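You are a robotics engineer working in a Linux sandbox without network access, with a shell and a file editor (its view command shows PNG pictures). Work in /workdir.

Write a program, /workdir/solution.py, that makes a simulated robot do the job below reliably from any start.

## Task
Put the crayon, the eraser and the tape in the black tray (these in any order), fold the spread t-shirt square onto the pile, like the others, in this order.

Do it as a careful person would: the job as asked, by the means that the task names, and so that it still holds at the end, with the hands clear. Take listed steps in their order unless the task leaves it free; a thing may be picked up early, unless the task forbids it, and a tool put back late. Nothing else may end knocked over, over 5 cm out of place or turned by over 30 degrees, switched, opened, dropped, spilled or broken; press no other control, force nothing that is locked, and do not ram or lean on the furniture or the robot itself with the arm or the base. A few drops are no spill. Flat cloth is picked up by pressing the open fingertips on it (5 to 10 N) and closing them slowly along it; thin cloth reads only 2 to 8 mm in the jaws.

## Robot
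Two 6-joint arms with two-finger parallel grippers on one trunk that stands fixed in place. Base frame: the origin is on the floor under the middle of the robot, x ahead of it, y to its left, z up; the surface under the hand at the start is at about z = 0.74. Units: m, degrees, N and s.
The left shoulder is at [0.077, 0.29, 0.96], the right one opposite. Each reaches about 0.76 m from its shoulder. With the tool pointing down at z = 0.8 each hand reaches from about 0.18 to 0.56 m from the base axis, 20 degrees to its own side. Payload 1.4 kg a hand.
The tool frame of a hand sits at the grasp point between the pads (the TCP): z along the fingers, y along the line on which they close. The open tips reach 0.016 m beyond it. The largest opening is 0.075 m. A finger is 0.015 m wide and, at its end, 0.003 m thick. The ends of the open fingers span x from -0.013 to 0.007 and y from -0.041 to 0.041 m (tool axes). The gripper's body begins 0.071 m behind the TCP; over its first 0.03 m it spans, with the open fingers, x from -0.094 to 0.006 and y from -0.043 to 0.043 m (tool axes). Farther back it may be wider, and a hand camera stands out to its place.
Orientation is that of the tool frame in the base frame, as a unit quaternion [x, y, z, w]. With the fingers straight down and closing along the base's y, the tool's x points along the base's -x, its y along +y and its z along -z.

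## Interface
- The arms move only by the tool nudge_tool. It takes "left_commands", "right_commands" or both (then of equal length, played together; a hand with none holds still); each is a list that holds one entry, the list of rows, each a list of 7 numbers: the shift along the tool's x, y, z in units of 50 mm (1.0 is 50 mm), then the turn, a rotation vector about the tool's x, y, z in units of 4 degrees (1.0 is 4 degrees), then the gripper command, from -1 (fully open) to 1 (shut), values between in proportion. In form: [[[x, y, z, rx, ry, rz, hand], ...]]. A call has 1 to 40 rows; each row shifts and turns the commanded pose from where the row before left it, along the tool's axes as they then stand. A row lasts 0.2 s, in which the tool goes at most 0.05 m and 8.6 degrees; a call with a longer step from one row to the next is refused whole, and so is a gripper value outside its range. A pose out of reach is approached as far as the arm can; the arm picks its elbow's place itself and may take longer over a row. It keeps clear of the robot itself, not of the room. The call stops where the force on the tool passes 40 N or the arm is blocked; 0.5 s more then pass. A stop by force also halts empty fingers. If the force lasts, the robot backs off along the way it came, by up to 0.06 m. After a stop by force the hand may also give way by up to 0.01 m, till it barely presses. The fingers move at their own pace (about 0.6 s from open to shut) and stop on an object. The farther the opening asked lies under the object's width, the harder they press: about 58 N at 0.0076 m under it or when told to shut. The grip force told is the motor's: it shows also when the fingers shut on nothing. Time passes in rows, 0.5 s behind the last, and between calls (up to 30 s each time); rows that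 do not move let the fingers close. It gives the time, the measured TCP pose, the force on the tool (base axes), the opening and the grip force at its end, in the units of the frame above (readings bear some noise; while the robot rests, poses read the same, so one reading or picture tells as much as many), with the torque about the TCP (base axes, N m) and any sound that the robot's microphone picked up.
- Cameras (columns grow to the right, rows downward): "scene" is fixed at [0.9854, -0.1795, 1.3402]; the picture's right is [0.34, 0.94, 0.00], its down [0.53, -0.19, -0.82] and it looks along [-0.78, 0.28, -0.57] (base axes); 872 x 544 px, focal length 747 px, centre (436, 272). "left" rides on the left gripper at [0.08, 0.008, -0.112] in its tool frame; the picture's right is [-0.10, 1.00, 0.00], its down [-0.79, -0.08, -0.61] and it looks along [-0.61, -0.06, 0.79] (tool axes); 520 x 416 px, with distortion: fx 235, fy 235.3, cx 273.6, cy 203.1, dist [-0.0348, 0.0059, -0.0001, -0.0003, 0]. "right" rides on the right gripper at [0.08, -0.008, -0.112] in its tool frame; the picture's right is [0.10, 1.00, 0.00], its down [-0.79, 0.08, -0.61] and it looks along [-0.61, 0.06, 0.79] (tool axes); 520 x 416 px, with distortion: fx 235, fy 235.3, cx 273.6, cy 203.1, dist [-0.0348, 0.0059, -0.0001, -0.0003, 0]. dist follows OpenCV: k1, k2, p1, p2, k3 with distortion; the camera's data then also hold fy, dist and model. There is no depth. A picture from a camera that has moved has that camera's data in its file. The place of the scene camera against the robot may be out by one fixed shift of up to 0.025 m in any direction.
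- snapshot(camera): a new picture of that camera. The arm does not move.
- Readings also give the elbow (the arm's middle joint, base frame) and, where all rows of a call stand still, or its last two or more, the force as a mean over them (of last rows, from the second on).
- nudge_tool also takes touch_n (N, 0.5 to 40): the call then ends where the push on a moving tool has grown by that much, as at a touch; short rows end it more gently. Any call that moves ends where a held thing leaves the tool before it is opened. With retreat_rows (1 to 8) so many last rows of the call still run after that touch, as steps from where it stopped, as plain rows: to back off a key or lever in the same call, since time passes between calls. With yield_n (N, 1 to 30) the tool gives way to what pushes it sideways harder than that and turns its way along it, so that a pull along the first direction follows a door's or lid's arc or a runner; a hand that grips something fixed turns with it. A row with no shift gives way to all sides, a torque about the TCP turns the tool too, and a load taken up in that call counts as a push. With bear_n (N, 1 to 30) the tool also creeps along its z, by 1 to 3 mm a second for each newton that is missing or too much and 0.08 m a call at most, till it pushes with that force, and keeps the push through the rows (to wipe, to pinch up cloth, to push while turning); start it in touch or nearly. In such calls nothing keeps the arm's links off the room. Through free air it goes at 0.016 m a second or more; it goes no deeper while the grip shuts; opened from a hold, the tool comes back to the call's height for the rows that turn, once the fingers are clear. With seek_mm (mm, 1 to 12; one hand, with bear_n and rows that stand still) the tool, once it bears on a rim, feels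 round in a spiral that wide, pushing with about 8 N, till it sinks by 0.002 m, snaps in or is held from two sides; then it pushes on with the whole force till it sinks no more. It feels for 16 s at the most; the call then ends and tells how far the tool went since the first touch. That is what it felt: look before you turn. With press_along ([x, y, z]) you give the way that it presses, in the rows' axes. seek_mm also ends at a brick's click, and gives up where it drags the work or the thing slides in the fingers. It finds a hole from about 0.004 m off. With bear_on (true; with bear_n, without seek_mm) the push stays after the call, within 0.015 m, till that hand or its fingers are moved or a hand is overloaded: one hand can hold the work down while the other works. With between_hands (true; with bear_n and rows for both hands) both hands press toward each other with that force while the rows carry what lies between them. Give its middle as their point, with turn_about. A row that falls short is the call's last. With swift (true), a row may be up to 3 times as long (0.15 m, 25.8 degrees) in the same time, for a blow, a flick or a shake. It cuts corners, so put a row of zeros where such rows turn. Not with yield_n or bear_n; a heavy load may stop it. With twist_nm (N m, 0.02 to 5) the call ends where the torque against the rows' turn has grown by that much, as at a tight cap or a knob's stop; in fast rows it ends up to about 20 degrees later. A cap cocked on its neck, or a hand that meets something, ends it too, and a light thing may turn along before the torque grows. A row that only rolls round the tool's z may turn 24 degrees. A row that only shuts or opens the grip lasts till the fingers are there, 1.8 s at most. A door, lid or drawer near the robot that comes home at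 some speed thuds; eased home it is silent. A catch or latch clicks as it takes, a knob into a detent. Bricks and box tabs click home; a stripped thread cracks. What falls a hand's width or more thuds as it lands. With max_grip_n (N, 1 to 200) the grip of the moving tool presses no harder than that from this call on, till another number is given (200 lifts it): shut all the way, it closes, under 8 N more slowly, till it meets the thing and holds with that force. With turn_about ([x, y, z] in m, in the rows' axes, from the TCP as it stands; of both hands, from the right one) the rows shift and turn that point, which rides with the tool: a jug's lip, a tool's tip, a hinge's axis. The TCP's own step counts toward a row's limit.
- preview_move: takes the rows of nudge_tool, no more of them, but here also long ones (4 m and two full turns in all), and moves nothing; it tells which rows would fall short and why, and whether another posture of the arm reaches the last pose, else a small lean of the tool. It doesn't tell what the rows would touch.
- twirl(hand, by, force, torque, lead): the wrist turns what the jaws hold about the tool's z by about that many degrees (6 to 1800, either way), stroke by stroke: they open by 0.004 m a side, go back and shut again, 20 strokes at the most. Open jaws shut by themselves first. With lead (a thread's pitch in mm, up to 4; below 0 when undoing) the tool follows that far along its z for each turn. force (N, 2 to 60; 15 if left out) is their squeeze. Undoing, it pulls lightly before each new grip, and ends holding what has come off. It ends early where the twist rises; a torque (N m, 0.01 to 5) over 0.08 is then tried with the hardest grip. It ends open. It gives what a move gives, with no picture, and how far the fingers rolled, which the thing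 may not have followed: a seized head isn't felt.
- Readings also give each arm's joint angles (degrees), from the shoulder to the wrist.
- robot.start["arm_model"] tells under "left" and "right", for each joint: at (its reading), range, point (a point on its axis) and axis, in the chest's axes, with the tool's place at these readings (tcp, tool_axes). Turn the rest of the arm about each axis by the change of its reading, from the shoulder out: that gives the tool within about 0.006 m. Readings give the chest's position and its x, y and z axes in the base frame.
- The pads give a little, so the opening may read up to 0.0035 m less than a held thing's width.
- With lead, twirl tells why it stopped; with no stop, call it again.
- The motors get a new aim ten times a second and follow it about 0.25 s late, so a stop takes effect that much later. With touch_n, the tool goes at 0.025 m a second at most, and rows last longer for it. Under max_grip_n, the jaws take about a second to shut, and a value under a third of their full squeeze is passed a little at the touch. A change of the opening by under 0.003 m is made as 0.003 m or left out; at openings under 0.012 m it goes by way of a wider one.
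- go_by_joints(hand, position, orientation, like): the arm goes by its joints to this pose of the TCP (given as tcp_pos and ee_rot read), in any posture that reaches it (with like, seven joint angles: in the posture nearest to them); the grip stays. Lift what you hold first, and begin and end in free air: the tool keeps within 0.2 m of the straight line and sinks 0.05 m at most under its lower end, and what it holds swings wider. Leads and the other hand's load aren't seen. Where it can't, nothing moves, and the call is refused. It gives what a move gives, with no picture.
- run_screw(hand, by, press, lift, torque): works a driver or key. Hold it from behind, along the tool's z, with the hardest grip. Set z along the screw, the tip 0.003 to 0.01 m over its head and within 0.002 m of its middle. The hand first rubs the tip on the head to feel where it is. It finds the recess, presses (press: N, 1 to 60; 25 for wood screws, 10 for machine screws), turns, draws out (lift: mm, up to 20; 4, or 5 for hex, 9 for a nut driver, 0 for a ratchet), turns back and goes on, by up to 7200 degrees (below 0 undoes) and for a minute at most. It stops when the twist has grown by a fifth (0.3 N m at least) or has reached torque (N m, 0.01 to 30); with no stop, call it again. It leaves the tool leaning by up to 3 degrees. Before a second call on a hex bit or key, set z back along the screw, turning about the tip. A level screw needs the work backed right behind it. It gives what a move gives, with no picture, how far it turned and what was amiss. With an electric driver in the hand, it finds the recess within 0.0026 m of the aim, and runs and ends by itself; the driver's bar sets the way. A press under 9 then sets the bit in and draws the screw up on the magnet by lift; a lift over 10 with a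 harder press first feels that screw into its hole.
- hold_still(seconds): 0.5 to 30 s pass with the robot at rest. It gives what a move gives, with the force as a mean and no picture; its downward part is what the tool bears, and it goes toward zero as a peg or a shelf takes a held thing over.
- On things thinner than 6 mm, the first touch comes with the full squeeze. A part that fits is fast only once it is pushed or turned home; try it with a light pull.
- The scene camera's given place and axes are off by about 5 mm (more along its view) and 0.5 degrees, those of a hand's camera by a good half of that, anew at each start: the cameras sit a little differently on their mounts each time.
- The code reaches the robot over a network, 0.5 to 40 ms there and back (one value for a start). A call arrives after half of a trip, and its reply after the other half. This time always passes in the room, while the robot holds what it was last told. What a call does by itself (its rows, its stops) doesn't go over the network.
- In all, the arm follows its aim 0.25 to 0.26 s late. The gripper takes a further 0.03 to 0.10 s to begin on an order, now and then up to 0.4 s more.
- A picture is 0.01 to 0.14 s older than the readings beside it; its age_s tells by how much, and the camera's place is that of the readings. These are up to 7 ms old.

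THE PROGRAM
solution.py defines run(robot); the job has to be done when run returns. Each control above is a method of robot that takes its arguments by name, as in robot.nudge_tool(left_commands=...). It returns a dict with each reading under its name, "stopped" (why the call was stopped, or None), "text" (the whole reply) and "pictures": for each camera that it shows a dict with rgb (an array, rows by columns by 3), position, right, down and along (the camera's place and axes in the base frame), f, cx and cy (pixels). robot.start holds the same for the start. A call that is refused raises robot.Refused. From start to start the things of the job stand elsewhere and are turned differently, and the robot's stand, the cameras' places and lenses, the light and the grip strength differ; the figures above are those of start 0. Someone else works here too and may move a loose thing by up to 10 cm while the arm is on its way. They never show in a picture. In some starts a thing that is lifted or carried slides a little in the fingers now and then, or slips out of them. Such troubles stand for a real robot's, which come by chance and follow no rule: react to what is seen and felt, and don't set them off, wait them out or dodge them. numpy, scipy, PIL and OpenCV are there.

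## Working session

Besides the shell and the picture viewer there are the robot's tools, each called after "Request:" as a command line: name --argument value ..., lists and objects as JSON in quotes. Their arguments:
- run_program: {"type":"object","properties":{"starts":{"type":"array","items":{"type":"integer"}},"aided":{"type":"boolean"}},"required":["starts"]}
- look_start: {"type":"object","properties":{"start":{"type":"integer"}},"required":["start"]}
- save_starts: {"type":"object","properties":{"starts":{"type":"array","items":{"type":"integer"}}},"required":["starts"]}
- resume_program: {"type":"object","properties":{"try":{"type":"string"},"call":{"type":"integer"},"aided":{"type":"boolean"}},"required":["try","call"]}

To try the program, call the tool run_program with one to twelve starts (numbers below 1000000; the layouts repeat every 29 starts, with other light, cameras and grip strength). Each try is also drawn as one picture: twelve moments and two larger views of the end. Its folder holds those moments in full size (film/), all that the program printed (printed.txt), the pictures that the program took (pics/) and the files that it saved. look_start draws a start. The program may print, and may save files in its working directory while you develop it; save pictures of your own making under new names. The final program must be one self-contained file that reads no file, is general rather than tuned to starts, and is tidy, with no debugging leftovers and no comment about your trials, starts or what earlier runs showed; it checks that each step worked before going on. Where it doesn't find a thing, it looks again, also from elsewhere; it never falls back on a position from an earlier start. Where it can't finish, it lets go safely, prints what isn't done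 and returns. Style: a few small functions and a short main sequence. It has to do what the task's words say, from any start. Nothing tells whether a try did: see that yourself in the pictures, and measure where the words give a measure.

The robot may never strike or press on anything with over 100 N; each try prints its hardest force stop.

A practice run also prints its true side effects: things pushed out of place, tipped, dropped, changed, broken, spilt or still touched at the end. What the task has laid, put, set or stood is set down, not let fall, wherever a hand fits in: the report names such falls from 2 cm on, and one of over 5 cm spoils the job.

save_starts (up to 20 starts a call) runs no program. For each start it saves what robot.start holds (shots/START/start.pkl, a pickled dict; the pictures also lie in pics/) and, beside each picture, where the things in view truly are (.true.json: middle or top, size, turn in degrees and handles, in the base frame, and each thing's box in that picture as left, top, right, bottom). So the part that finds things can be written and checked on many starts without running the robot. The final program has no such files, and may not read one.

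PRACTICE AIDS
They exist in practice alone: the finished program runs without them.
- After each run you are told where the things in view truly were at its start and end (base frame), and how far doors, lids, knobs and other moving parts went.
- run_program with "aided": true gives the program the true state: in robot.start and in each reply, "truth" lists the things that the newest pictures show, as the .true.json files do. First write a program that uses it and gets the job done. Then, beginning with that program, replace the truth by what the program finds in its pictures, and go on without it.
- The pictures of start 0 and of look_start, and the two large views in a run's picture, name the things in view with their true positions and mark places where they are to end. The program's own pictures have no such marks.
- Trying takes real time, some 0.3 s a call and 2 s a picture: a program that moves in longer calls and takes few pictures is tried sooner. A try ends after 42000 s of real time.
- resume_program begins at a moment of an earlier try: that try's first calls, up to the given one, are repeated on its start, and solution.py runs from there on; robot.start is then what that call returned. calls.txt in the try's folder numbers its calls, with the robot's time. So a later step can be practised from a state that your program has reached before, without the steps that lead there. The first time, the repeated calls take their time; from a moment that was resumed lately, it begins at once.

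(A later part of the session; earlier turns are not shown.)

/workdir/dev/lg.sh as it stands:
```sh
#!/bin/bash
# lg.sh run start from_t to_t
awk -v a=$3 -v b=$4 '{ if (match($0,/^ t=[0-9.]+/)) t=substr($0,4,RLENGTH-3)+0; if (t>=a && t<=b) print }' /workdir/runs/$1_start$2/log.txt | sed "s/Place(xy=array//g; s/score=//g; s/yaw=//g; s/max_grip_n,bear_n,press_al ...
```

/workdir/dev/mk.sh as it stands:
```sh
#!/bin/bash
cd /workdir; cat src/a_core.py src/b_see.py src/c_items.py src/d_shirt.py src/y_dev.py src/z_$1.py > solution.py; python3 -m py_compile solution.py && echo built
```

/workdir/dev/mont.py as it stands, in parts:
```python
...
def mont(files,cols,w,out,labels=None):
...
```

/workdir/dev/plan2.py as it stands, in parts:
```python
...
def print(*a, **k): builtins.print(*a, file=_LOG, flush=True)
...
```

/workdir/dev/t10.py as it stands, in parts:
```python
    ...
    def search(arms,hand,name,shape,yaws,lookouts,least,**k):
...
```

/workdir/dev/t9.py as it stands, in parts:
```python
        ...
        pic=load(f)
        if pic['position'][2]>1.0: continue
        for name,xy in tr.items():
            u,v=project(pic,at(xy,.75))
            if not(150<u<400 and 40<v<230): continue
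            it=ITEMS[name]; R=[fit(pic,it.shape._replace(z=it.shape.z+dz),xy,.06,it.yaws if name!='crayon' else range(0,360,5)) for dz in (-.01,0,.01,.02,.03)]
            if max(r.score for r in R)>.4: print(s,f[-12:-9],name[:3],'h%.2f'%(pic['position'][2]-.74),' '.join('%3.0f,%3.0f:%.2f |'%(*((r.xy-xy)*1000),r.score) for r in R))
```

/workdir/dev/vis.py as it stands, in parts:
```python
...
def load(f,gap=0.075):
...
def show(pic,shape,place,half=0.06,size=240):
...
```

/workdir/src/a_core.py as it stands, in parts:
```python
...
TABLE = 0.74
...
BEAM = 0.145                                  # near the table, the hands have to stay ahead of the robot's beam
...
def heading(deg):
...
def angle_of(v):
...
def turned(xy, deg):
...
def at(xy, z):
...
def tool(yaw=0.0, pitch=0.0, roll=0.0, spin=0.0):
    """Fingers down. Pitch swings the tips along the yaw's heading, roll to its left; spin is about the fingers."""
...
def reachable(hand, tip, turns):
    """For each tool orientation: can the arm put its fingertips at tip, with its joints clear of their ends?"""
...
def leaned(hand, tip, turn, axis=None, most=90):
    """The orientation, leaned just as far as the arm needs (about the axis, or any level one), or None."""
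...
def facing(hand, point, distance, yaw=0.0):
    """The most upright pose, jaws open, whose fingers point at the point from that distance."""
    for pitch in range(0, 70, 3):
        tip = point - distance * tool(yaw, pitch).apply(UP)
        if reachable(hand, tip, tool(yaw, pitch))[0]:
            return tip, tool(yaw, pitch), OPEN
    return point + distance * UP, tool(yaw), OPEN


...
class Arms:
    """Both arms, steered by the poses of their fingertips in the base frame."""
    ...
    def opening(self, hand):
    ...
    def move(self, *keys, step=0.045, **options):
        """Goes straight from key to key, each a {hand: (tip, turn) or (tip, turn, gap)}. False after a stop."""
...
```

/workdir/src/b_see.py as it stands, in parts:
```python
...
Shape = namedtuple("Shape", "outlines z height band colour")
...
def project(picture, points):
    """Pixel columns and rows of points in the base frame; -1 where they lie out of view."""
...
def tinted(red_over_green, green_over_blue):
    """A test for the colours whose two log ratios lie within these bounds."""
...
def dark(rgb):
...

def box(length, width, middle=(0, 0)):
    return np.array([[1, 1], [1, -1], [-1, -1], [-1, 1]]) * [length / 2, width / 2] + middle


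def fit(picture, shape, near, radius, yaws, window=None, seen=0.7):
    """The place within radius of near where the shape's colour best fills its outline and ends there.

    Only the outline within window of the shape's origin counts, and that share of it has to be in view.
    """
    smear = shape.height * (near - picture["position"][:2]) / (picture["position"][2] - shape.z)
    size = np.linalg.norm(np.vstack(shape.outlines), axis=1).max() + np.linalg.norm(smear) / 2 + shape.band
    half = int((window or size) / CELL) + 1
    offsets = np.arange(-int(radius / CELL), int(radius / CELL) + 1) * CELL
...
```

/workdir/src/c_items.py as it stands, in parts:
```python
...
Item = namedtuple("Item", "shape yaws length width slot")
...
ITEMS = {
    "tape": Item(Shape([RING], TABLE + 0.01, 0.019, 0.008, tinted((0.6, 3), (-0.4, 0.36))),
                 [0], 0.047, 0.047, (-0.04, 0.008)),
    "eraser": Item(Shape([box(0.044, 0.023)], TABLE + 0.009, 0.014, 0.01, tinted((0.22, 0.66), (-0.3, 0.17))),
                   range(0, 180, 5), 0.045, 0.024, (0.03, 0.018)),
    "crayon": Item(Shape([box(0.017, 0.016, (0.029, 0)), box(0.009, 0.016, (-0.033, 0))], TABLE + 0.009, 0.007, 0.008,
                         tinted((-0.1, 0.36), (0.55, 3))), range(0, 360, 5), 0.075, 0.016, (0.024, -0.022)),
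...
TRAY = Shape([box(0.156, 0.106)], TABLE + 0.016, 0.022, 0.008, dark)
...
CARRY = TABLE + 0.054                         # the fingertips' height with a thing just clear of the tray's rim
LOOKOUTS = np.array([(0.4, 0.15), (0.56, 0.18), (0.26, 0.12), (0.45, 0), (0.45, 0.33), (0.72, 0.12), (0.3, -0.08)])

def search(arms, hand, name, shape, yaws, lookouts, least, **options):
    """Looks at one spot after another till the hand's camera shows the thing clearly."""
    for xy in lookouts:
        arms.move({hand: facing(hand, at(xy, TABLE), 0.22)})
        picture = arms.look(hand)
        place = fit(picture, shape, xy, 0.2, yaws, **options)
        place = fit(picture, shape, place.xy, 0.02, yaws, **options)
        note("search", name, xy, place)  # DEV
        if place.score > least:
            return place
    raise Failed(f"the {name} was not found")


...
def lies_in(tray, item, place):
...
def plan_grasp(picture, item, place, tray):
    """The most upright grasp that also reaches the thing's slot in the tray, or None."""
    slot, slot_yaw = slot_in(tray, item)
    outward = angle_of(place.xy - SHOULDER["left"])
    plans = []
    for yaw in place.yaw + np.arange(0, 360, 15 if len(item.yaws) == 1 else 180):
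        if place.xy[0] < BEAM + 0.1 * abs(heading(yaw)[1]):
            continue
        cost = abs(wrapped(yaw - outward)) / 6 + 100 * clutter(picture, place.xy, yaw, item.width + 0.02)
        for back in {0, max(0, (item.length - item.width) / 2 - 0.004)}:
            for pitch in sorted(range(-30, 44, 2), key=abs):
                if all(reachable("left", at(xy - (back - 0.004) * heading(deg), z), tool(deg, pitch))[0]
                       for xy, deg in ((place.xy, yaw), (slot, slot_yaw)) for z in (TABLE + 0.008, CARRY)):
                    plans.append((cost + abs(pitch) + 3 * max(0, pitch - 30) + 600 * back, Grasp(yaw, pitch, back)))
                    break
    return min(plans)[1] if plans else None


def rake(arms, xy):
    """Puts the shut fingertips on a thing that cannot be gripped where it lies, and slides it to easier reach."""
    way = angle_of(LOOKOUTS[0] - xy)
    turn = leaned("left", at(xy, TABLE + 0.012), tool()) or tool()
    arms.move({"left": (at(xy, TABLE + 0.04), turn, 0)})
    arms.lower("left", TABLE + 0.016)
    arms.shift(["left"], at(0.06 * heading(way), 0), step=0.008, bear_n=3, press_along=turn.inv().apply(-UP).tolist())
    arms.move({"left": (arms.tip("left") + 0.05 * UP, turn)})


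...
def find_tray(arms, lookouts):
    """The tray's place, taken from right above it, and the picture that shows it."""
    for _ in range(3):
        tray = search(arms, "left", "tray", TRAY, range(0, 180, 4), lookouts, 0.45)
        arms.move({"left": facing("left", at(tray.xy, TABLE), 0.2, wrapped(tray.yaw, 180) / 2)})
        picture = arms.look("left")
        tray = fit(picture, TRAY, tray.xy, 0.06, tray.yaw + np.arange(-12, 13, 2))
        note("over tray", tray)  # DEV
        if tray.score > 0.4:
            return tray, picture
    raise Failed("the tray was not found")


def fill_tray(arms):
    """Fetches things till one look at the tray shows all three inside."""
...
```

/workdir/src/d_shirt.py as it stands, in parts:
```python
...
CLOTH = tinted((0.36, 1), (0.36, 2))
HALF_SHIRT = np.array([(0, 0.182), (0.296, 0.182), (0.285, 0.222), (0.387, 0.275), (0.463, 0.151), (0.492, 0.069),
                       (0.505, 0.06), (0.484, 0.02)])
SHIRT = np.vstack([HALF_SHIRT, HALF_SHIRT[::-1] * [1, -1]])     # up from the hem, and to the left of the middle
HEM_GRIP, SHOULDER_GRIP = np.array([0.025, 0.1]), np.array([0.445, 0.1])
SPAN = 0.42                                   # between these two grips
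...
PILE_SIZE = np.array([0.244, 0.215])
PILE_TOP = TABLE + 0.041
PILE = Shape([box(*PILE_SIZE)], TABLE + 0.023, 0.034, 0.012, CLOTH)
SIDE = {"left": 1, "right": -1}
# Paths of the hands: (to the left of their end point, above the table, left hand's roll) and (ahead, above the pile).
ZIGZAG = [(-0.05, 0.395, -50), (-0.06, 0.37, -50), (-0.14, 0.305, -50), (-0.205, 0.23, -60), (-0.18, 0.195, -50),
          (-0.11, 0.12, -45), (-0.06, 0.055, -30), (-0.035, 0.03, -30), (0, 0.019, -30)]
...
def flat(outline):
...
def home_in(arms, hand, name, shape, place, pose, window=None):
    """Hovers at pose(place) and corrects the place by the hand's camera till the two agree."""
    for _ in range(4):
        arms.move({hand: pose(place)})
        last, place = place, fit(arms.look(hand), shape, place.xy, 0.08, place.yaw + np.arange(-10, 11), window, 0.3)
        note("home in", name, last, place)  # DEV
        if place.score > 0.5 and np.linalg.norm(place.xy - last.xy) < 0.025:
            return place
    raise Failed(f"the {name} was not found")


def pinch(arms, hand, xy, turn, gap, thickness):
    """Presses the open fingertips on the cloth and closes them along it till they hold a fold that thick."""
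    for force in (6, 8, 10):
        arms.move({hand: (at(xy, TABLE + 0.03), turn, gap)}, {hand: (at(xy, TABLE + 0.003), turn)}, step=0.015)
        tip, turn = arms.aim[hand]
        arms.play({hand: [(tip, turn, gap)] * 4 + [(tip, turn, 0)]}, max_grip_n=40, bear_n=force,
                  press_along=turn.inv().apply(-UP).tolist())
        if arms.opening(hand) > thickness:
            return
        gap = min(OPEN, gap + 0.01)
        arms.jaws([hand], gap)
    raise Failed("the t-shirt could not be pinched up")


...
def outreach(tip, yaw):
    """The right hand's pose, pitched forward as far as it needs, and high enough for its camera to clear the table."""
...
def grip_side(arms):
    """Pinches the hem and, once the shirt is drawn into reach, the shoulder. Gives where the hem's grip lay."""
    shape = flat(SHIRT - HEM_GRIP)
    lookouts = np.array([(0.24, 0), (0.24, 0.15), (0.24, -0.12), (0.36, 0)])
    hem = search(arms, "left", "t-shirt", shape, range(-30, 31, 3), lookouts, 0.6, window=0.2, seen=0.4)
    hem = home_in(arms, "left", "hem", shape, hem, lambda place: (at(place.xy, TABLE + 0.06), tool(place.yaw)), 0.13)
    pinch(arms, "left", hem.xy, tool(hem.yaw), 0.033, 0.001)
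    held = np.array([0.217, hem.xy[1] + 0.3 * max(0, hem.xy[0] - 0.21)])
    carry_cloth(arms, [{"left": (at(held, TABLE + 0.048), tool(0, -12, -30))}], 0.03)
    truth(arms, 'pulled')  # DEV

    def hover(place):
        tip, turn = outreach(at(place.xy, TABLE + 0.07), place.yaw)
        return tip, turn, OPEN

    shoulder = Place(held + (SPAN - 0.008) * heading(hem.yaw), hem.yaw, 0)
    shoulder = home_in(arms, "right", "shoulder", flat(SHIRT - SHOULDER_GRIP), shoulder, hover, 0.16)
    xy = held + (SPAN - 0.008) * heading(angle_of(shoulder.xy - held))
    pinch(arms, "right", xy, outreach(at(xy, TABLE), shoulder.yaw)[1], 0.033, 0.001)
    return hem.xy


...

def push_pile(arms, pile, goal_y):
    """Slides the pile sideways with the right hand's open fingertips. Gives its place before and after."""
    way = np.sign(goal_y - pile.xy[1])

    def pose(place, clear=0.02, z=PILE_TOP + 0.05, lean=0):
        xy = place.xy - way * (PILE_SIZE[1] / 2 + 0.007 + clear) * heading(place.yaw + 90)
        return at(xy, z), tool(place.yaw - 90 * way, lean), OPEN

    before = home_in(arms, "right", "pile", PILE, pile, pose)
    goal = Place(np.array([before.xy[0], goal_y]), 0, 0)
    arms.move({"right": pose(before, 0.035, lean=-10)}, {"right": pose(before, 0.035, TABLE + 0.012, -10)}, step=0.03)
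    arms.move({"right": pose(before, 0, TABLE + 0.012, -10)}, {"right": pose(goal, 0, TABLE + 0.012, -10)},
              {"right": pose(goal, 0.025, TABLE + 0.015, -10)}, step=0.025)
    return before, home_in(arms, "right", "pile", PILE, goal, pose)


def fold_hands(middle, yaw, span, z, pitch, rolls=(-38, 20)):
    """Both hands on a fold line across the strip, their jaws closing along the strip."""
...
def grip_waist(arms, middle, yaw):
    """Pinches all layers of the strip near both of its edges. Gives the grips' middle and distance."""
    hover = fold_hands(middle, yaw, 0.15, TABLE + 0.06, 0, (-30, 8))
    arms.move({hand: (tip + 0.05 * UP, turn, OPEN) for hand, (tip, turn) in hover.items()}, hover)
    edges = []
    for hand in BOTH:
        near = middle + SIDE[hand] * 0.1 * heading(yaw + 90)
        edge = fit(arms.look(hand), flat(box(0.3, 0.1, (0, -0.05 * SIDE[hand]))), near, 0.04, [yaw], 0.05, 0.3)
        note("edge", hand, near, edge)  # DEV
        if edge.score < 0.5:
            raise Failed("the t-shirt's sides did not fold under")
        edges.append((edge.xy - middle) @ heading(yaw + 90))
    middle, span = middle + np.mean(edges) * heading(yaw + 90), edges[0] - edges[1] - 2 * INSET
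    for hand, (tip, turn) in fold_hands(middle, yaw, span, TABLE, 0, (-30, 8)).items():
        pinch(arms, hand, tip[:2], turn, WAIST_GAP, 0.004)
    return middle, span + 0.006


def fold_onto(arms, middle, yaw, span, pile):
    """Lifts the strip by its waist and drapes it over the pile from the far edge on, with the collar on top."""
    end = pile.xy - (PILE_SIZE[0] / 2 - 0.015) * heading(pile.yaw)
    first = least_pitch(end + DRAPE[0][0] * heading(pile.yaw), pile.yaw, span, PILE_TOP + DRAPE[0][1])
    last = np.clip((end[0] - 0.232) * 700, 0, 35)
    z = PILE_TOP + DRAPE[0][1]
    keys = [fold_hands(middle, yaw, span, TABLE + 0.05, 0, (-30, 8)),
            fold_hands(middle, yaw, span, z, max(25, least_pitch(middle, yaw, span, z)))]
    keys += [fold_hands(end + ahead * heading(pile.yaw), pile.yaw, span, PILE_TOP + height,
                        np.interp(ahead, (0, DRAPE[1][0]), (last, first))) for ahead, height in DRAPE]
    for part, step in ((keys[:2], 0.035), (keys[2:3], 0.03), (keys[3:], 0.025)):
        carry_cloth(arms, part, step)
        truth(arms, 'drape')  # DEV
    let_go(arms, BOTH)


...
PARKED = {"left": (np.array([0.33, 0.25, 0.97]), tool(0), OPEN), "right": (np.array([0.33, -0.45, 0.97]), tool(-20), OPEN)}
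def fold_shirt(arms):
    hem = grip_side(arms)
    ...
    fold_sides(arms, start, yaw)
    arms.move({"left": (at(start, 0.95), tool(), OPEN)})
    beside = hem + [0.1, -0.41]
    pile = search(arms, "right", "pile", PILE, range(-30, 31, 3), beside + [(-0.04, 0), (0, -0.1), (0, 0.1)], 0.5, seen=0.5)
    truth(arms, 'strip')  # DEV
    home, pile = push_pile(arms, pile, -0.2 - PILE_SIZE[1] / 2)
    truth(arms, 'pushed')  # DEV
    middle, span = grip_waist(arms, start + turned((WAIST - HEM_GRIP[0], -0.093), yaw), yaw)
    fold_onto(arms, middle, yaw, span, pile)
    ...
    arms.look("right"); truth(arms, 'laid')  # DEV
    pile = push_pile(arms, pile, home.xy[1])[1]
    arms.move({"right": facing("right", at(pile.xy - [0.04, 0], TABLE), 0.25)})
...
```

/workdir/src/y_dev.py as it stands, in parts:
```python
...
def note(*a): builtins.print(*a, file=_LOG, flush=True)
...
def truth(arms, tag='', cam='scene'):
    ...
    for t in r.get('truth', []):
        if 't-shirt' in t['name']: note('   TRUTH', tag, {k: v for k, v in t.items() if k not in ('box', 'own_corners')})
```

```bash
cd /workdir; python3 - <<'E'
s=open('src/c_items.py').read()
old=s[s.index('    "crayon": Item('):s.index('}\nTRAY = ')]
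s=s.replace(old,'''    "crayon": Item(Shape([box(0.075, 0.016)], TABLE + 0.009, 0.014, 0.008, yellow_and_cream),
                   range(0, 180, 5), 0.075, 0.016, (0.024, -0.022)),
''')
open('src/c_items.py','w').write(s)
s=open('src/b_see.py').read()
s=s.replace('''def box(length''','''def yellow_and_cream(rgb):
    return 0.55 * tinted((-0.1, 0.3), (0.075, 3))(rgb) + 0.45 * tinted((-0.1, 0.36), (0.55, 3))(rgb)


def box(length''')
open('src/b_see.py','w').write(s)
s=open('dev/t9.py').read()
s=s.replace("for name,xy in tr.items():","for name,xy in [('crayon',tr['crayon'])]:").replace("it.yaws if name!='crayon' else range(0,360,5)","it.yaws").replace('>.4:','>.3:').replace("if pic['position'][2]>1.0: continue","")
s=s.replace("(-.01,0,.01,.02,.03)","(-.01,0,.01,.02)").replace("print(s,f[-12:-9],name[:3],","print(s,f[-12:-9],R[1].yaw,")
open('dev/t9.py','w').write(s)
E
python3 dev/t9.py | awk 'NR%2==0 || /^18/'
```

```text
18 008 170.0 h0.31  40, -2:0.49 |  32, -2:0.54 |  22,  0:0.59 |   8,  2:0.59 |
18 011 170.0 h0.31  46, -4:0.50 |  36,  0:0.54 |  26,  4:0.57 |  14,  8:0.58 |
18 018 0.0 h0.22  54, -6:0.42 |  46, -8:0.38 |  36,-10:0.36 |  18,-14:0.32 |
18 040 170.0 h0.33  38,  0:0.47 |  30,  2:0.52 |  24,  4:0.55 |  12,  8:0.57 |
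18 043 170.0 h0.31  46, -2:0.49 |  36,  2:0.53 |  28,  6:0.57 |  16, 10:0.58 |
18 073 170.0 h0.32  40,  0:0.47 |  36,  2:0.50 |  28,  4:0.55 |  16,  8:0.57 |
18 077 170.0 h0.31  46, -2:0.51 |  36,  2:0.55 |  26,  6:0.58 |  16, 10:0.60 |
18 084 165.0 h0.32  42, -2:0.50 |  30,  0:0.54 |  26,  0:0.58 |  12,  2:0.61 |
18 087 170.0 h0.14  38, -6:0.51 |  28, -6:0.52 |  16, -6:0.54 |   4, -6:0.56 |
18 097 170.0 h0.32  40,  0:0.43 |  40,  2:0.43 |  28,  6:0.46 |  16, 10:0.44 |
18 101 170.0 h0.31  44, -4:0.51 |  36,  0:0.55 |  26,  4:0.58 |  16,  8:0.60 |
18 108 170.0 h0.32  40, -4:0.50 |  38, -4:0.54 |  24, -2:0.57 |  12,  0:0.59 |
18 111 170.0 h0.14  36, -8:0.53 |  26, -8:0.53 |  18, -8:0.58 |   6, -8:0.60 |
18 121 170.0 h0.32  44,  0:0.46 |  40,  2:0.50 |  26,  6:0.56 |  14, 10:0.58 |
18 124 170.0 h0.31  44, -4:0.50 |  38,  0:0.53 |  24,  4:0.56 |  14, 10:0.59 |
18 131 170.0 h0.32  38, -2:0.49 |  34, -2:0.54 |  22,  0:0.56 |  12,  0:0.60 |
18 135 170.0 h0.14  36,-10:0.53 |  30,-10:0.56 |  22,-10:0.59 |   6, -8:0.59 |
18 144 170.0 h0.33  40,  0:0.48 |  30,  4:0.52 |  22,  6:0.57 |  10, 10:0.58 |
18 147 170.0 h0.31  46, -4:0.49 |  36,  0:0.52 |  26,  4:0.57 |  16,  8:0.58 |
18 154 170.0 h0.31  40, -4:0.49 |  30, -2:0.53 |  24, -2:0.57 |  12,  0:0.60 |
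18 157 170.0 h0.14  38, -8:0.55 |  28, -8:0.55 |  22, -8:0.58 |   4, -6:0.61 |
18 168 170.0 h0.33  40,  0:0.47 |  38,  2:0.52 |  28,  4:0.57 |  16,  8:0.59 |
18 171 170.0 h0.31  52, -6:0.50 |  36,  0:0.54 |  26,  4:0.58 |  14, 10:0.59 |
3 000 115.0 h0.38   8,-14:0.54 |   0,-10:0.57 |  -6,-10:0.60 | -12,-10:0.58 |
3 015 115.0 h0.34   2, -4:0.58 |   0, -8:0.61 |  -4,-10:0.62 |  -8,-12:0.60 |
3 057 115.0 h0.34   4, -4:0.59 |   0, -6:0.62 |  -4,-10:0.61 |  -8,-12:0.60 |
3 088 115.0 h0.34   4, -4:0.59 |   0, -8:0.61 |  -4, -8:0.61 |  -8,-12:0.61 |
3 095 125.0 h0.12  18,  2:0.41 |   0,  0:0.41 |  -4, -2:0.31 | -16, -4:0.25 |
3 128 115.0 h0.34   2, -4:0.58 |  -2, -6:0.60 |  -4,-10:0.62 |  -8,-12:0.60 |
3 135 115.0 h0.13   4,-10:0.55 |   2, -4:0.66 |  -2,  6:0.61 |  -4, 10:0.48 |
3 142 115.0 h0.13   4,-10:0.55 |   2, -4:0.65 |  -2,  6:0.62 |  -4, 10:0.48 |
2 004 110.0 h0.34  -2,  8:0.59 |  -4,  6:0.60 |  -6,  2:0.61 | -10,  2:0.59 |
2 047 110.0 h0.34  -2, 10:0.59 |  -4,  6:0.62 |  -6,  2:0.62 |  -8,  0:0.59 |
2 084 110.0 h0.24  -2,  0:0.61 |  -6,  0:0.62 | -10,  0:0.57 | -12,  0:0.51 |
25 000 75.0 h0.38   2, -6:0.59 |   0, -6:0.58 |   0, -2:0.57 |  -2, -2:0.53 |
25 088 75.0 h0.24   2, -6:0.59 |  -2, -6:0.58 |  -6, -6:0.51 |  -8, -4:0.45 |
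12 000 75.0 h0.32   4,-14:0.54 |   0,-12:0.53 |  -4, -8:0.49 | -10, -4:0.41 |
12 015 75.0 h0.34   6,-16:0.57 |   4,-10:0.55 |   2, -6:0.51 |   0,  0:0.48 |
12 022 70.0 h0.15  -8,-16:0.60 |  -6,-12:0.54 |  -6, -8:0.46 |  -4,  4:0.40 |
12 049 45.0 h0.18  -6,-14:0.42 |   2,-20:0.38 | -28,-12:0.33 | -18,-24:0.26 |
12 089 75.0 h0.34   6,-14:0.58 |   4,-10:0.55 |   2, -4:0.51 |   0,  2:0.47 |
12 107 75.0 h0.14 -12,-14:0.56 |  -8, -6:0.53 |  -4,  2:0.45 |  -2,  4:0.37 |
22 008 145.0 h0.32   8,-10:0.63 |   6, -4:0.64 |   4,  0:0.63 |   4,  4:0.60 |
22 038 145.0 h0.34   8, -8:0.60 |   8, -4:0.63 |   6,  0:0.63 |   6,  4:0.59 |
22 045 145.0 h0.35  10, -8:0.60 |   8, -4:0.62 |   8,  0:0.63 |   6,  6:0.58 |
22 061 145.0 h0.34   8, -8:0.60 |   8, -6:0.64 |   6,  0:0.63 |   6,  2:0.60 |
22 068 145.0 h0.34   8, -8:0.59 |   8, -4:0.64 |   6,  2:0.62 |   6,  6:0.59 |
22 103 145.0 h0.34   8,-10:0.60 |   8, -6:0.62 |   6, -2:0.64 |   6,  2:0.61 |
22 110 145.0 h0.34   8, -8:0.60 |   8, -4:0.64 |   8,  0:0.62 |   8,  4:0.58 |
22 117 145.0 h0.17   2,-16:0.59 |  -2,-12:0.64 |  -4,-10:0.61 |  -6, -8:0.53 |
17 032 35.0 h0.20 -12, 24:0.32 | -10, 30:0.30 |  -6, 42:0.26 | -24, 32:0.25 |
17 056 160.0 h0.20   6,  6:0.61 |   2,  6:0.62 |  -2,  8:0.59 |  -8, 10:0.53 |
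17 060 160.0 h0.16  10,  2:0.61 |   0,  6:0.62 |  -2,  6:0.59 |  -8, 10:0.55 |
17 076 160.0 h0.20   6,  6:0.61 |   0,  8:0.62 |  -2,  8:0.59 |  -8, 10:0.53 |
```

```bash
cd /workdir; cat > dev/t9.py <<'E'
exec(open('/workdir/dev/vis.py').read())
it=ITEMS['crayon']; ims=[]
for run,s in (('015',2),('015',25),('015',3),('013',12),('013',22),('012',17),('015',1),('015',19)):
    fs=sorted(glob.glob(f'runs/{run}_start{s}/pics/*left.png')); pic=load(fs[-1])
    c=pic['position'][:2]+[.1,0]; tr=fit(pic,TRAY,c,.15,range(0,180,4)); p=fit(pic,it.shape,tr.xy,.08,it.yaws,seen=.5); print(s,'tray %.2f'%tr.score,'crayon %.2f'%p.score,lies_in(tr,it,p))
    ims.append(show(pic,it.shape,p,.07,200))
mont(ims,4,400,'dev/m1.png',['']*8)
# false hits
for s in range(0,40,2):
    pic=load(f'shots/{s}/pics/000_left.png'); t=[t for f in glob.glob(f'shots/{s}/pics/*.true.json') for t in json.load(open(f))['things'] if t['name']=='crayon']
    if t:
        xy=np.array(t[0]['centre'][:2]); g=np.linspace(-.06,.06,60); u,v=project(pic,np.array([at(xy+[a,b],.75) for a in(-.05,.05) for b in(-.05,.05)]))
        p0=fit(pic,it.shape,np.array([.4,.15]),.2,it.yaws,seen=.85)
        cv2.fillConvexPoly(pic['rgb'],cv2.convexHull(np.c_[u,v].astype(int)),0)
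        print('%d %.2f/%.2f'%(s,p0.score,fit(pic,it.shape,np.array([.45,.2]),.3,it.yaws,seen=.85).score),end='  ')
E
python3 dev/t9.py
```

```text
2 tray 0.55 crayon 0.34 True
25 tray 0.38 crayon 0.52 True
3 tray 0.36 crayon 0.27 True
12 tray 0.53 crayon 0.34 True
22 tray 0.51 crayon 0.31 False
17 tray 0.53 crayon 0.26 False
1 tray 0.30 crayon 0.00 True
19 tray 0.18 crayon 0.46 False
0 0.58/0.25  2 0.42/0.25  4 0.53/0.24  6 0.58/0.27  8 0.58/0.25  10 0.60/0.23  12 0.50/0.25  14 0.54/0.24  16 0.47/0.18  18 0.26/0.24  20 0.48/0.23  22 0.53/0.26  24 0.56/0.24  26 0.57/0.24  28 0.50/0.21  30 0.23/0.24  32 0.51/0.24  34 0.48/0.22  36 0.51/0.24  38 0.23/0.25  
```

View /workdir/dev/m1.png

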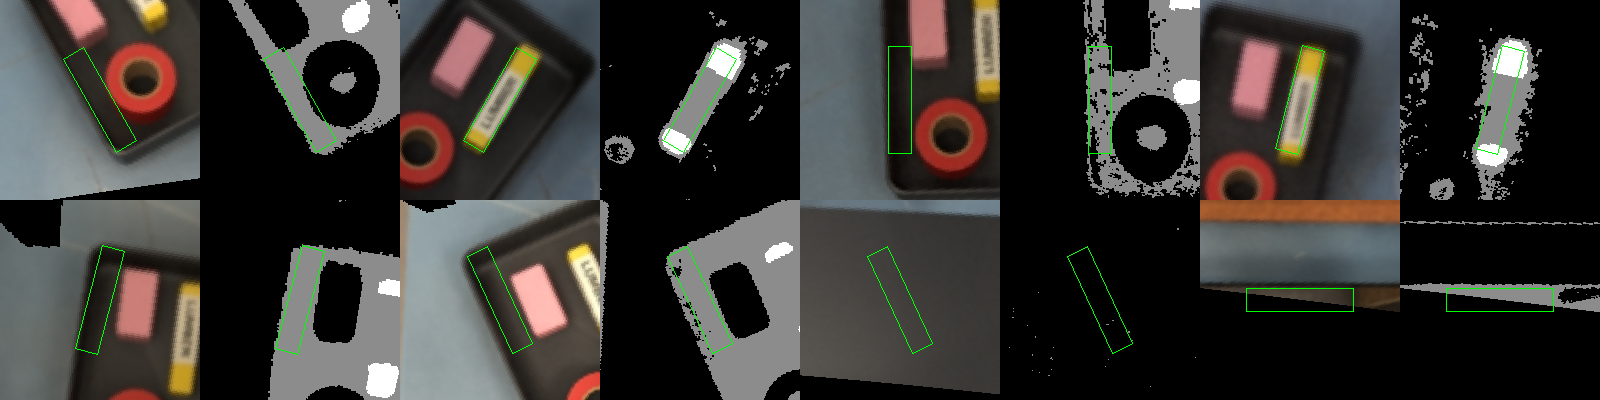

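```bash
cd /workdir; python3 - <<'E'
s=open('src/b_see.py').read()
s=s.replace("    return 0.55 * tinted((-0.1, 0.3), (0.075, 3))(rgb) + 0.45 * tinted((-0.1, 0.36), (0.55, 3))(rgb)","    cream = tinted((-0.1, 0.3), (0.075, 3))(rgb) & (dark(rgb) < 0.4)\n    return np.maximum(0.65 * cream, tinted((-0.1, 0.36), (0.55, 3))(rgb))")
open('src/b_see.py','w').write(s)
E
python3 dev/t9.py
```

```text
2 tray 0.55 crayon 0.69 True
25 tray 0.38 crayon 0.70 True
3 tray 0.36 crayon 0.66 True
12 tray 0.53 crayon 0.65 True
22 tray 0.51 crayon 0.69 True
17 tray 0.53 crayon 0.71 True
1 tray 0.30 crayon 0.00 True
19 tray 0.18 crayon 0.20 False
0 0.62/0.31  2 0.45/0.30  4 0.53/0.29  6 0.65/0.32  8 0.61/0.29  10 0.62/0.31  12 0.55/0.30  14 0.59/0.29  16 0.49/0.27  18 0.29/0.29  20 0.50/0.28  22 0.63/0.47  24 0.62/0.28  26 0.63/0.28  28 0.44/0.24  30 0.13/0.29  32 0.59/0.28  34 0.43/0.26  36 0.53/0.29  38 0.30/0.31  
```

View /workdir/dev/m1.png

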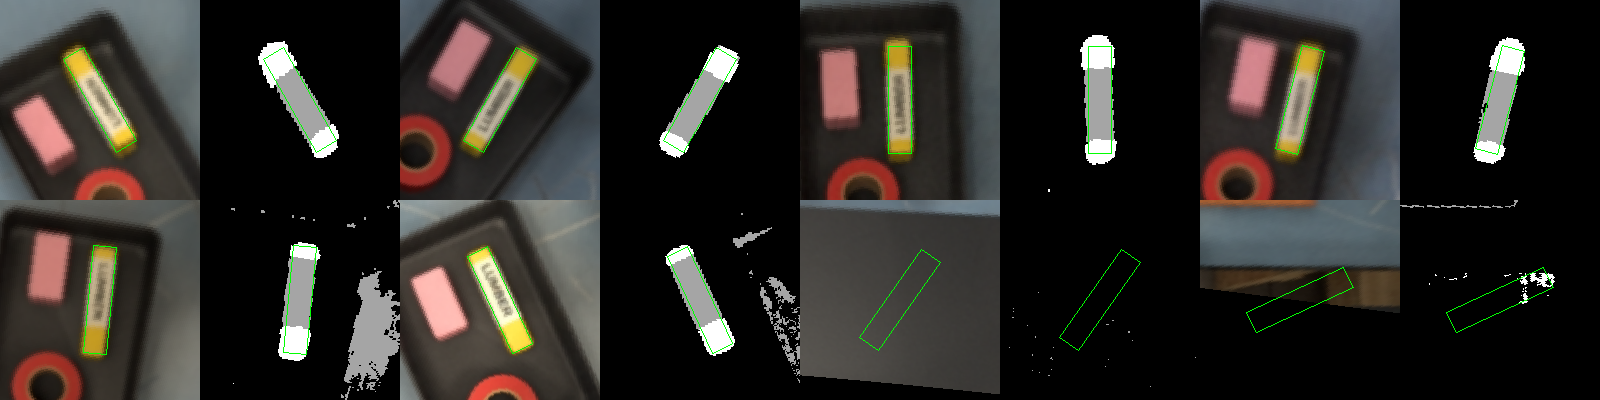

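```bash
cd /workdir; python3 - <<'E'
s=open('src/b_see.py').read()
s=s.replace("    cream = tinted((-0.1, 0.3), (0.075, 3))(rgb) & (dark(rgb) < 0.4)\n","    narrow_and_bright = cv2.morphologyEx(rgb[..., 0], cv2.MORPH_TOPHAT, np.ones((17, 17))) > 20\n    cream = tinted((-0.1, 0.3), (0.06, 3))(rgb) & narrow_and_bright\n")
open('src/b_see.py','w').write(s)
E
python3 dev/t9.py
```

```text
2 tray 0.55 crayon 0.67 True
25 tray 0.38 crayon 0.70 True
3 tray 0.36 crayon 0.64 True
12 tray 0.53 crayon 0.64 True
22 tray 0.51 crayon 0.68 True
17 tray 0.53 crayon 0.72 True
1 tray 0.30 crayon 0.00 True
19 tray 0.18 crayon 0.40 False
0 0.59/0.02  2 0.30/0.10  4 0.58/0.02  6 0.61/0.05  8 0.64/0.15  10 0.64/0.28  12 0.56/0.00  14 0.57/0.07  16 0.58/0.03  18 0.16/0.16  20 0.50/0.03  22 0.63/0.43  24 0.62/0.06  26 0.59/0.05  28 0.52/0.05  30 0.10/0.10  32 0.66/0.21  34 0.45/0.09  36 0.51/0.07  38 0.30/0.29  
```

```bash
cd /workdir; cat > dev/t12.py <<'E'
exec(open('/workdir/dev/vis.py').read())
it=ITEMS['crayon']; ims=[]
for s in (2,34,38,22):
    pic=load(f'shots/{s}/pics/000_left.png'); t=[t for f in glob.glob(f'shots/{s}/pics/*.true.json') for t in json.load(open(f))['things'] if t['name']=='crayon']
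    xy=np.array(t[0]['centre'][:2]); p0=fit(pic,it.shape,np.array([.4,.15]),.2,it.yaws,seen=.85); p1=fit(pic,it.shape,p0.xy,.02,it.yaws,seen=.85); print(s,xy,p0,p1.score)
    if s==22:
        u,v=project(pic,np.array([at(xy+[a,b],.75) for a in(-.05,.05) for b in(-.05,.05)])); cv2.fillConvexPoly(pic['rgb'],cv2.convexHull(np.c_[u,v].astype(int)),0)
        p0=fit(pic,it.shape,np.array([.45,.2]),.3,it.yaws,seen=.85); print(p0, fit(pic,it.shape,p0.xy,.02,it.yaws,seen=.85))
    ims.append(show(pic,it.shape,p0,.1,200)); 
mont(ims,4,400,'dev/m1.png',['']*4)
E
python3 dev/t12.py
```

```text
2 [0.397 0.247] Place(xy=array([0.388, 0.25 ]), yaw=105.0, score=np.float64(0.29824437636560547)) 0.3380073234438896
34 [0.286 0.127] Place(xy=array([0.288, 0.124]), yaw=110.0, score=np.float64(0.45225956742450774)) 0.6080011514499783
38 [0.402 0.01 ] Place(xy=array([0.238, 0.274]), yaw=85.0, score=np.float64(0.2974046227779531)) 0.33937861835956573
22 [0.344 0.019] Place(xy=array([0.34, 0.05]), yaw=145.0, score=np.float64(0.626943301552483)) 0.5439086556434631
Place(xy=array([0.578, 0.324]), yaw=165.0, score=np.float64(0.43354114808396504)) Place(xy=array([0.58 , 0.324]), yaw=165.0, score=np.float64(0.3980169634819031))
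```

View /workdir/dev/m1.png

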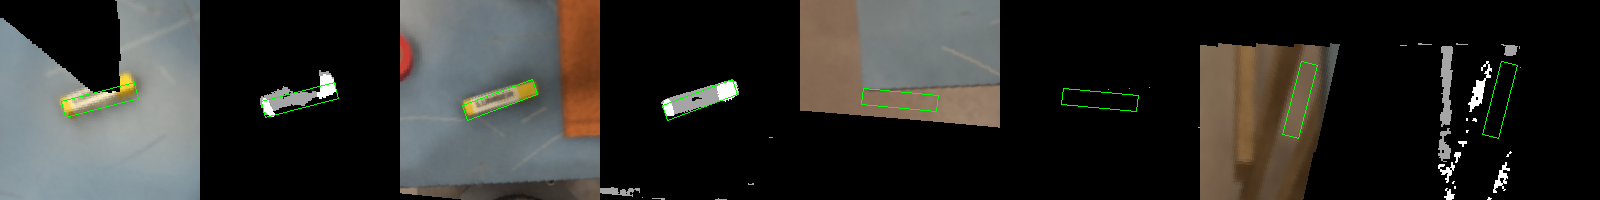

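```bash
cd /workdir; python3 - <<'E'
s=open('src/b_see.py').read()
s=s.replace("tinted((-0.1, 0.3), (0.06, 3))","tinted((-0.1, 0.17), (0.06, 3))").replace("tinted((-0.1, 0.36), (0.55, 3))(rgb))","tinted((-0.1, 0.36), (0.85, 3))(rgb))")
open('src/b_see.py','w').write(s)

s=open('src/a_core.py').read()
s=s.replace('''    """The most upright pose, jaws open, whose fingers point at the point from that distance."""
''','''    """The most upright pose, jaws open and camera ahead of the beam, whose fingers point at the point from afar."""
    point = np.maximum(point, [BEAM + 0.1, -1, 0])
''')
open('src/a_core.py','w').write(s)

s=open('src/c_items.py').read()
s=s.replace('''        if place.xy[0] < BEAM + 0.1 * abs(heading(yaw)[1]):
            continue
''','')
s=s.replace('''                if all(reachable("left", at(xy - (back - 0.004) * heading(deg), z), tool(deg, pitch))[0]
                       for xy, deg in ((place.xy, yaw), (slot, slot_yaw)) for z in (TABLE + 0.008, CARRY)):
''','''                outline = tool(yaw, pitch).apply([(0.08, 0, -0.156), (0, 0.08, -0.1), (0, -0.08, -0.1)])
                if place.xy[0] + outline[:, 0].min() > BEAM + 0.02 and all(
                        reachable("left", at(xy - (back - 0.004) * heading(deg), z), tool(deg, pitch))[0]
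                        for xy, deg in ((place.xy, yaw), (slot, slot_yaw)) for z in (TABLE + 0.008, CARRY)):
''')
s=s.replace('''    way = angle_of(LOOKOUTS[0] - xy)
    turn = leaned("left", at(xy, TABLE + 0.012), tool()) or tool()
''','''    way = heading(angle_of(LOOKOUTS[0] - xy))
    while (turn := leaned("left", at(xy, TABLE + 0.012), tool(), most=40)) is None:
        xy = xy + 0.005 * way
''').replace("at(0.06 * heading(way), 0)","at(0.07 * way, 0)")
s=s.replace("lookouts, 0.45)","lookouts, 0.37)").replace("if tray.score > 0.4:","if tray.score > 0.33:")
open('src/c_items.py','w').write(s)

s=open('src/d_shirt.py').read()
s=s.replace("np.array([0.025, 0.1]), np.array([0.445, 0.1])","np.array([0.025, 0.084]), np.array([0.447, 0.084])")
s=s.replace("PILE = Shape([box(*PILE_SIZE)], TABLE + 0.023, 0.034, 0.012, CLOTH)","PILE = Shape([mirrored([(-0.118, 0.09), (0.03, 0.105), (0.107, 0.1)])], PILE_TOP - 0.005, 0, 0.015, CLOTH)")
a=s.index("HALF_SHIRT = "); b=s.index("HEM_GRIP")
s=s[:a]+'''SHIRT = mirrored([(0, 0.182), (0.296, 0.182), (0.285, 0.222), (0.387, 0.275), (0.463, 0.151), (0.492, 0.069),
                  (0.505, 0.06), (0.484, 0.02)])                 # up from the hem, and to the left of the middle
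'''+s[b:]
a=s.index("ZIGZAG = "); b=s.index("DRAPE = ")
s=s[:a]+'''ZIGZAG = [(-0.04, 0.385, -50), (-0.05, 0.355, -50), (-0.12, 0.28, -50), (-0.175, 0.2, -60), (-0.153, 0.168, -50),
          (-0.095, 0.105, -45), (-0.055, 0.052, -30), (-0.033, 0.03, -30), (0, 0.019, -30)]
'''+s[b:]
a=s.index("    def hover(place):"); b=s.index("    xy = held + (SPAN")
s=s[:a].rstrip()+'''
    lookouts = held + turned([(SPAN, 0), (SPAN, 0.06), (SPAN, -0.06)], hem.yaw)
    shoulder = search(arms, "right", "shoulder", flat(SHIRT - SHOULDER_GRIP), hem.yaw + np.arange(-14, 15, 2),
                      lookouts, 0.6, distance=0.1, window=0.16, seen=0.4)
'''+s[b:]
s=s.replace("outreach(at(xy, TABLE), shoulder.yaw)","outreach(at(xy, TABLE), hem.yaw)")
s=s.replace("tool(place.yaw - 90 * way, lean)","tool(place.yaw - 94 * way, lean)")
s=s.replace("def push_pile(arms, pile, goal_y):","def push_pile(arms, shape, pile, goal_y):").replace('"pile", PILE, pile, pose','"pile", shape, pile, pose').replace('"pile", PILE, goal, pose','"pile", shape, goal, pose')
s=s.replace("z=PILE_TOP + 0.05","z=shape.z + 0.055")
s=s.replace("push_pile(arms, pile, -0.2","push_pile(arms, PILE, pile, -0.2").replace("push_pile(arms, pile, home","push_pile(arms, PILE._replace(z=PILE.z + 0.02), pile, home")
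s=s.replace("place.score > 0.5 and","place.score > 0.45 and")
s=s.replace("(PILE_SIZE[0] / 2 - 0.015) * heading(pile.yaw)\n","(PILE_SIZE[0] / 2 - 0.007) * heading(pile.yaw)\n    end[0] = max(end[0], BEAM + 0.08)\n")
s=s.replace('''        if arms.opening(hand) > thickness:
            return
''','''        if arms.opening(hand) > (thickness if force < 10 else 0.001):
            return
''')
s=s.replace("-0.093), yaw)","-0.082), yaw)").replace("fold_hands(middle, yaw, 0.15,","fold_hands(middle, yaw, 0.145,")
s=s.replace("beside = hem + [0.1, -0.41]","beside = hem + [0.1, -0.4]")
open('src/d_shirt.py','w').write(s)

s=open('src/b_see.py').read()
s=s.replace('''def fit(picture''','''def mirrored(half):
    return np.vstack([half, np.multiply(half, [1, -1])[::-1]])


def fit(picture''')
open('src/b_see.py','w').write(s)
s=open('src/c_items.py').read()
s=s.replace("lookouts, least, **options):","lookouts, least, distance=0.22, **options):").replace("at(xy, TABLE), 0.22)})","at(xy, TABLE), distance)})")
open('src/c_items.py','w').write(s)
s=open('src/y_dev.py').read()
s=s.replace("""        if 't-shirt' in t['name']: note('   TRUTH', tag, {k: v for k, v in t.items() if k not in ('box', 'own_corners')})""",
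"""        if t['name'] == 'orange t-shirt': note('   TRUTH', tag, 'shirt', {k: t[k] for k in ('corners', 'neck', 'top_z', 'own_corners') if k in t})
        elif 't-shirt' in t['name'] and t['centre'][2] > 0.76 and tag not in ('drape', 'pulled'): note('   TRUTH', tag, 'pile', t['centre'], t['yaw'])""")
open('src/y_dev.py','w').write(s)
E
cat > src/z_all.py <<'E'
def run(robot):
    arms = Arms(robot)
    try:
        arms.move({"right": PARKED["right"]})
        fill_tray(arms)
        fold_shirt(arms)
    except Failed as e:
        print('FAILED', e)
    print('t', round(arms.now['t']))
E
python3 dev/t9.py | tail -1; echo; dev/mk.sh shirt; python3 dev/t10.py; cat > dev/t12.py <<'E'
exec(open('/workdir/dev/vis.py').read())
for s,n,xy in ((27,'031',(.432,-.436)),(27,'046',(.432,-.436)),(27,'052',(.432,-.317)),(24,'031',(.332,-.386)),(24,'035',(.332,-.386)),(24,'041',(.332,-.323)),(20,'031',(.332,-.436)),(20,'046',(.332,-.436)),(20,'052',(.349,-.333)),(2,'031',(.382,-.486)),(14,'031',(.382,-.436))):
    pic=load(f'runs/016_start{s}/pics/{n}_right.png'); p=fit(pic,PILE,np.array(xy),.06,range(-10,11),None,.3); print(s,n,(p.xy-xy)*1000,p.yaw,round(p.score,2))
E
python3 dev/t12.py
```

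```text
0 0.53/0.01  2 0.27/0.11  4 0.56/0.00  6 0.58/0.05  8 0.62/0.10  10 0.56/0.27  12 0.52/0.00  14 0.54/0.01  16 0.55/0.01  18 0.16/0.16  20 0.47/0.03  22 0.58/0.32  24 0.60/0.01  26 0.55/0.05  28 0.49/0.05  30 0.10/0.10  32 0.59/0.18  34 0.42/0.09  36 0.47/0.07  38 0.21/0.17  
built
t 80
14 36
t 82
24 36
t 82
9 36
t 82
12 36
27 031 [-6.  0.] -2.0 0.86
27 046 [4. 0.] 1.0 0.86
27 052 [4. 2.] 6.0 0.85
24 031 [-6. -2.] -2.0 0.85
24 035 [ 2. -2.] 1.0 0.85
24 041 [2. 0.] 6.0 0.86
20 031 [-16. -10.] -2.0 0.81
20 046 [-6.  2.] 2.0 0.82
20 052 [-10.   2.] 6.0 0.76
2 031 [-2. -6.] -4.0 0.85
14 031 [ 0. -4.] -1.0 0.83
```

```bash
cd /workdir; dev/mk.sh all
```

```text
built
```

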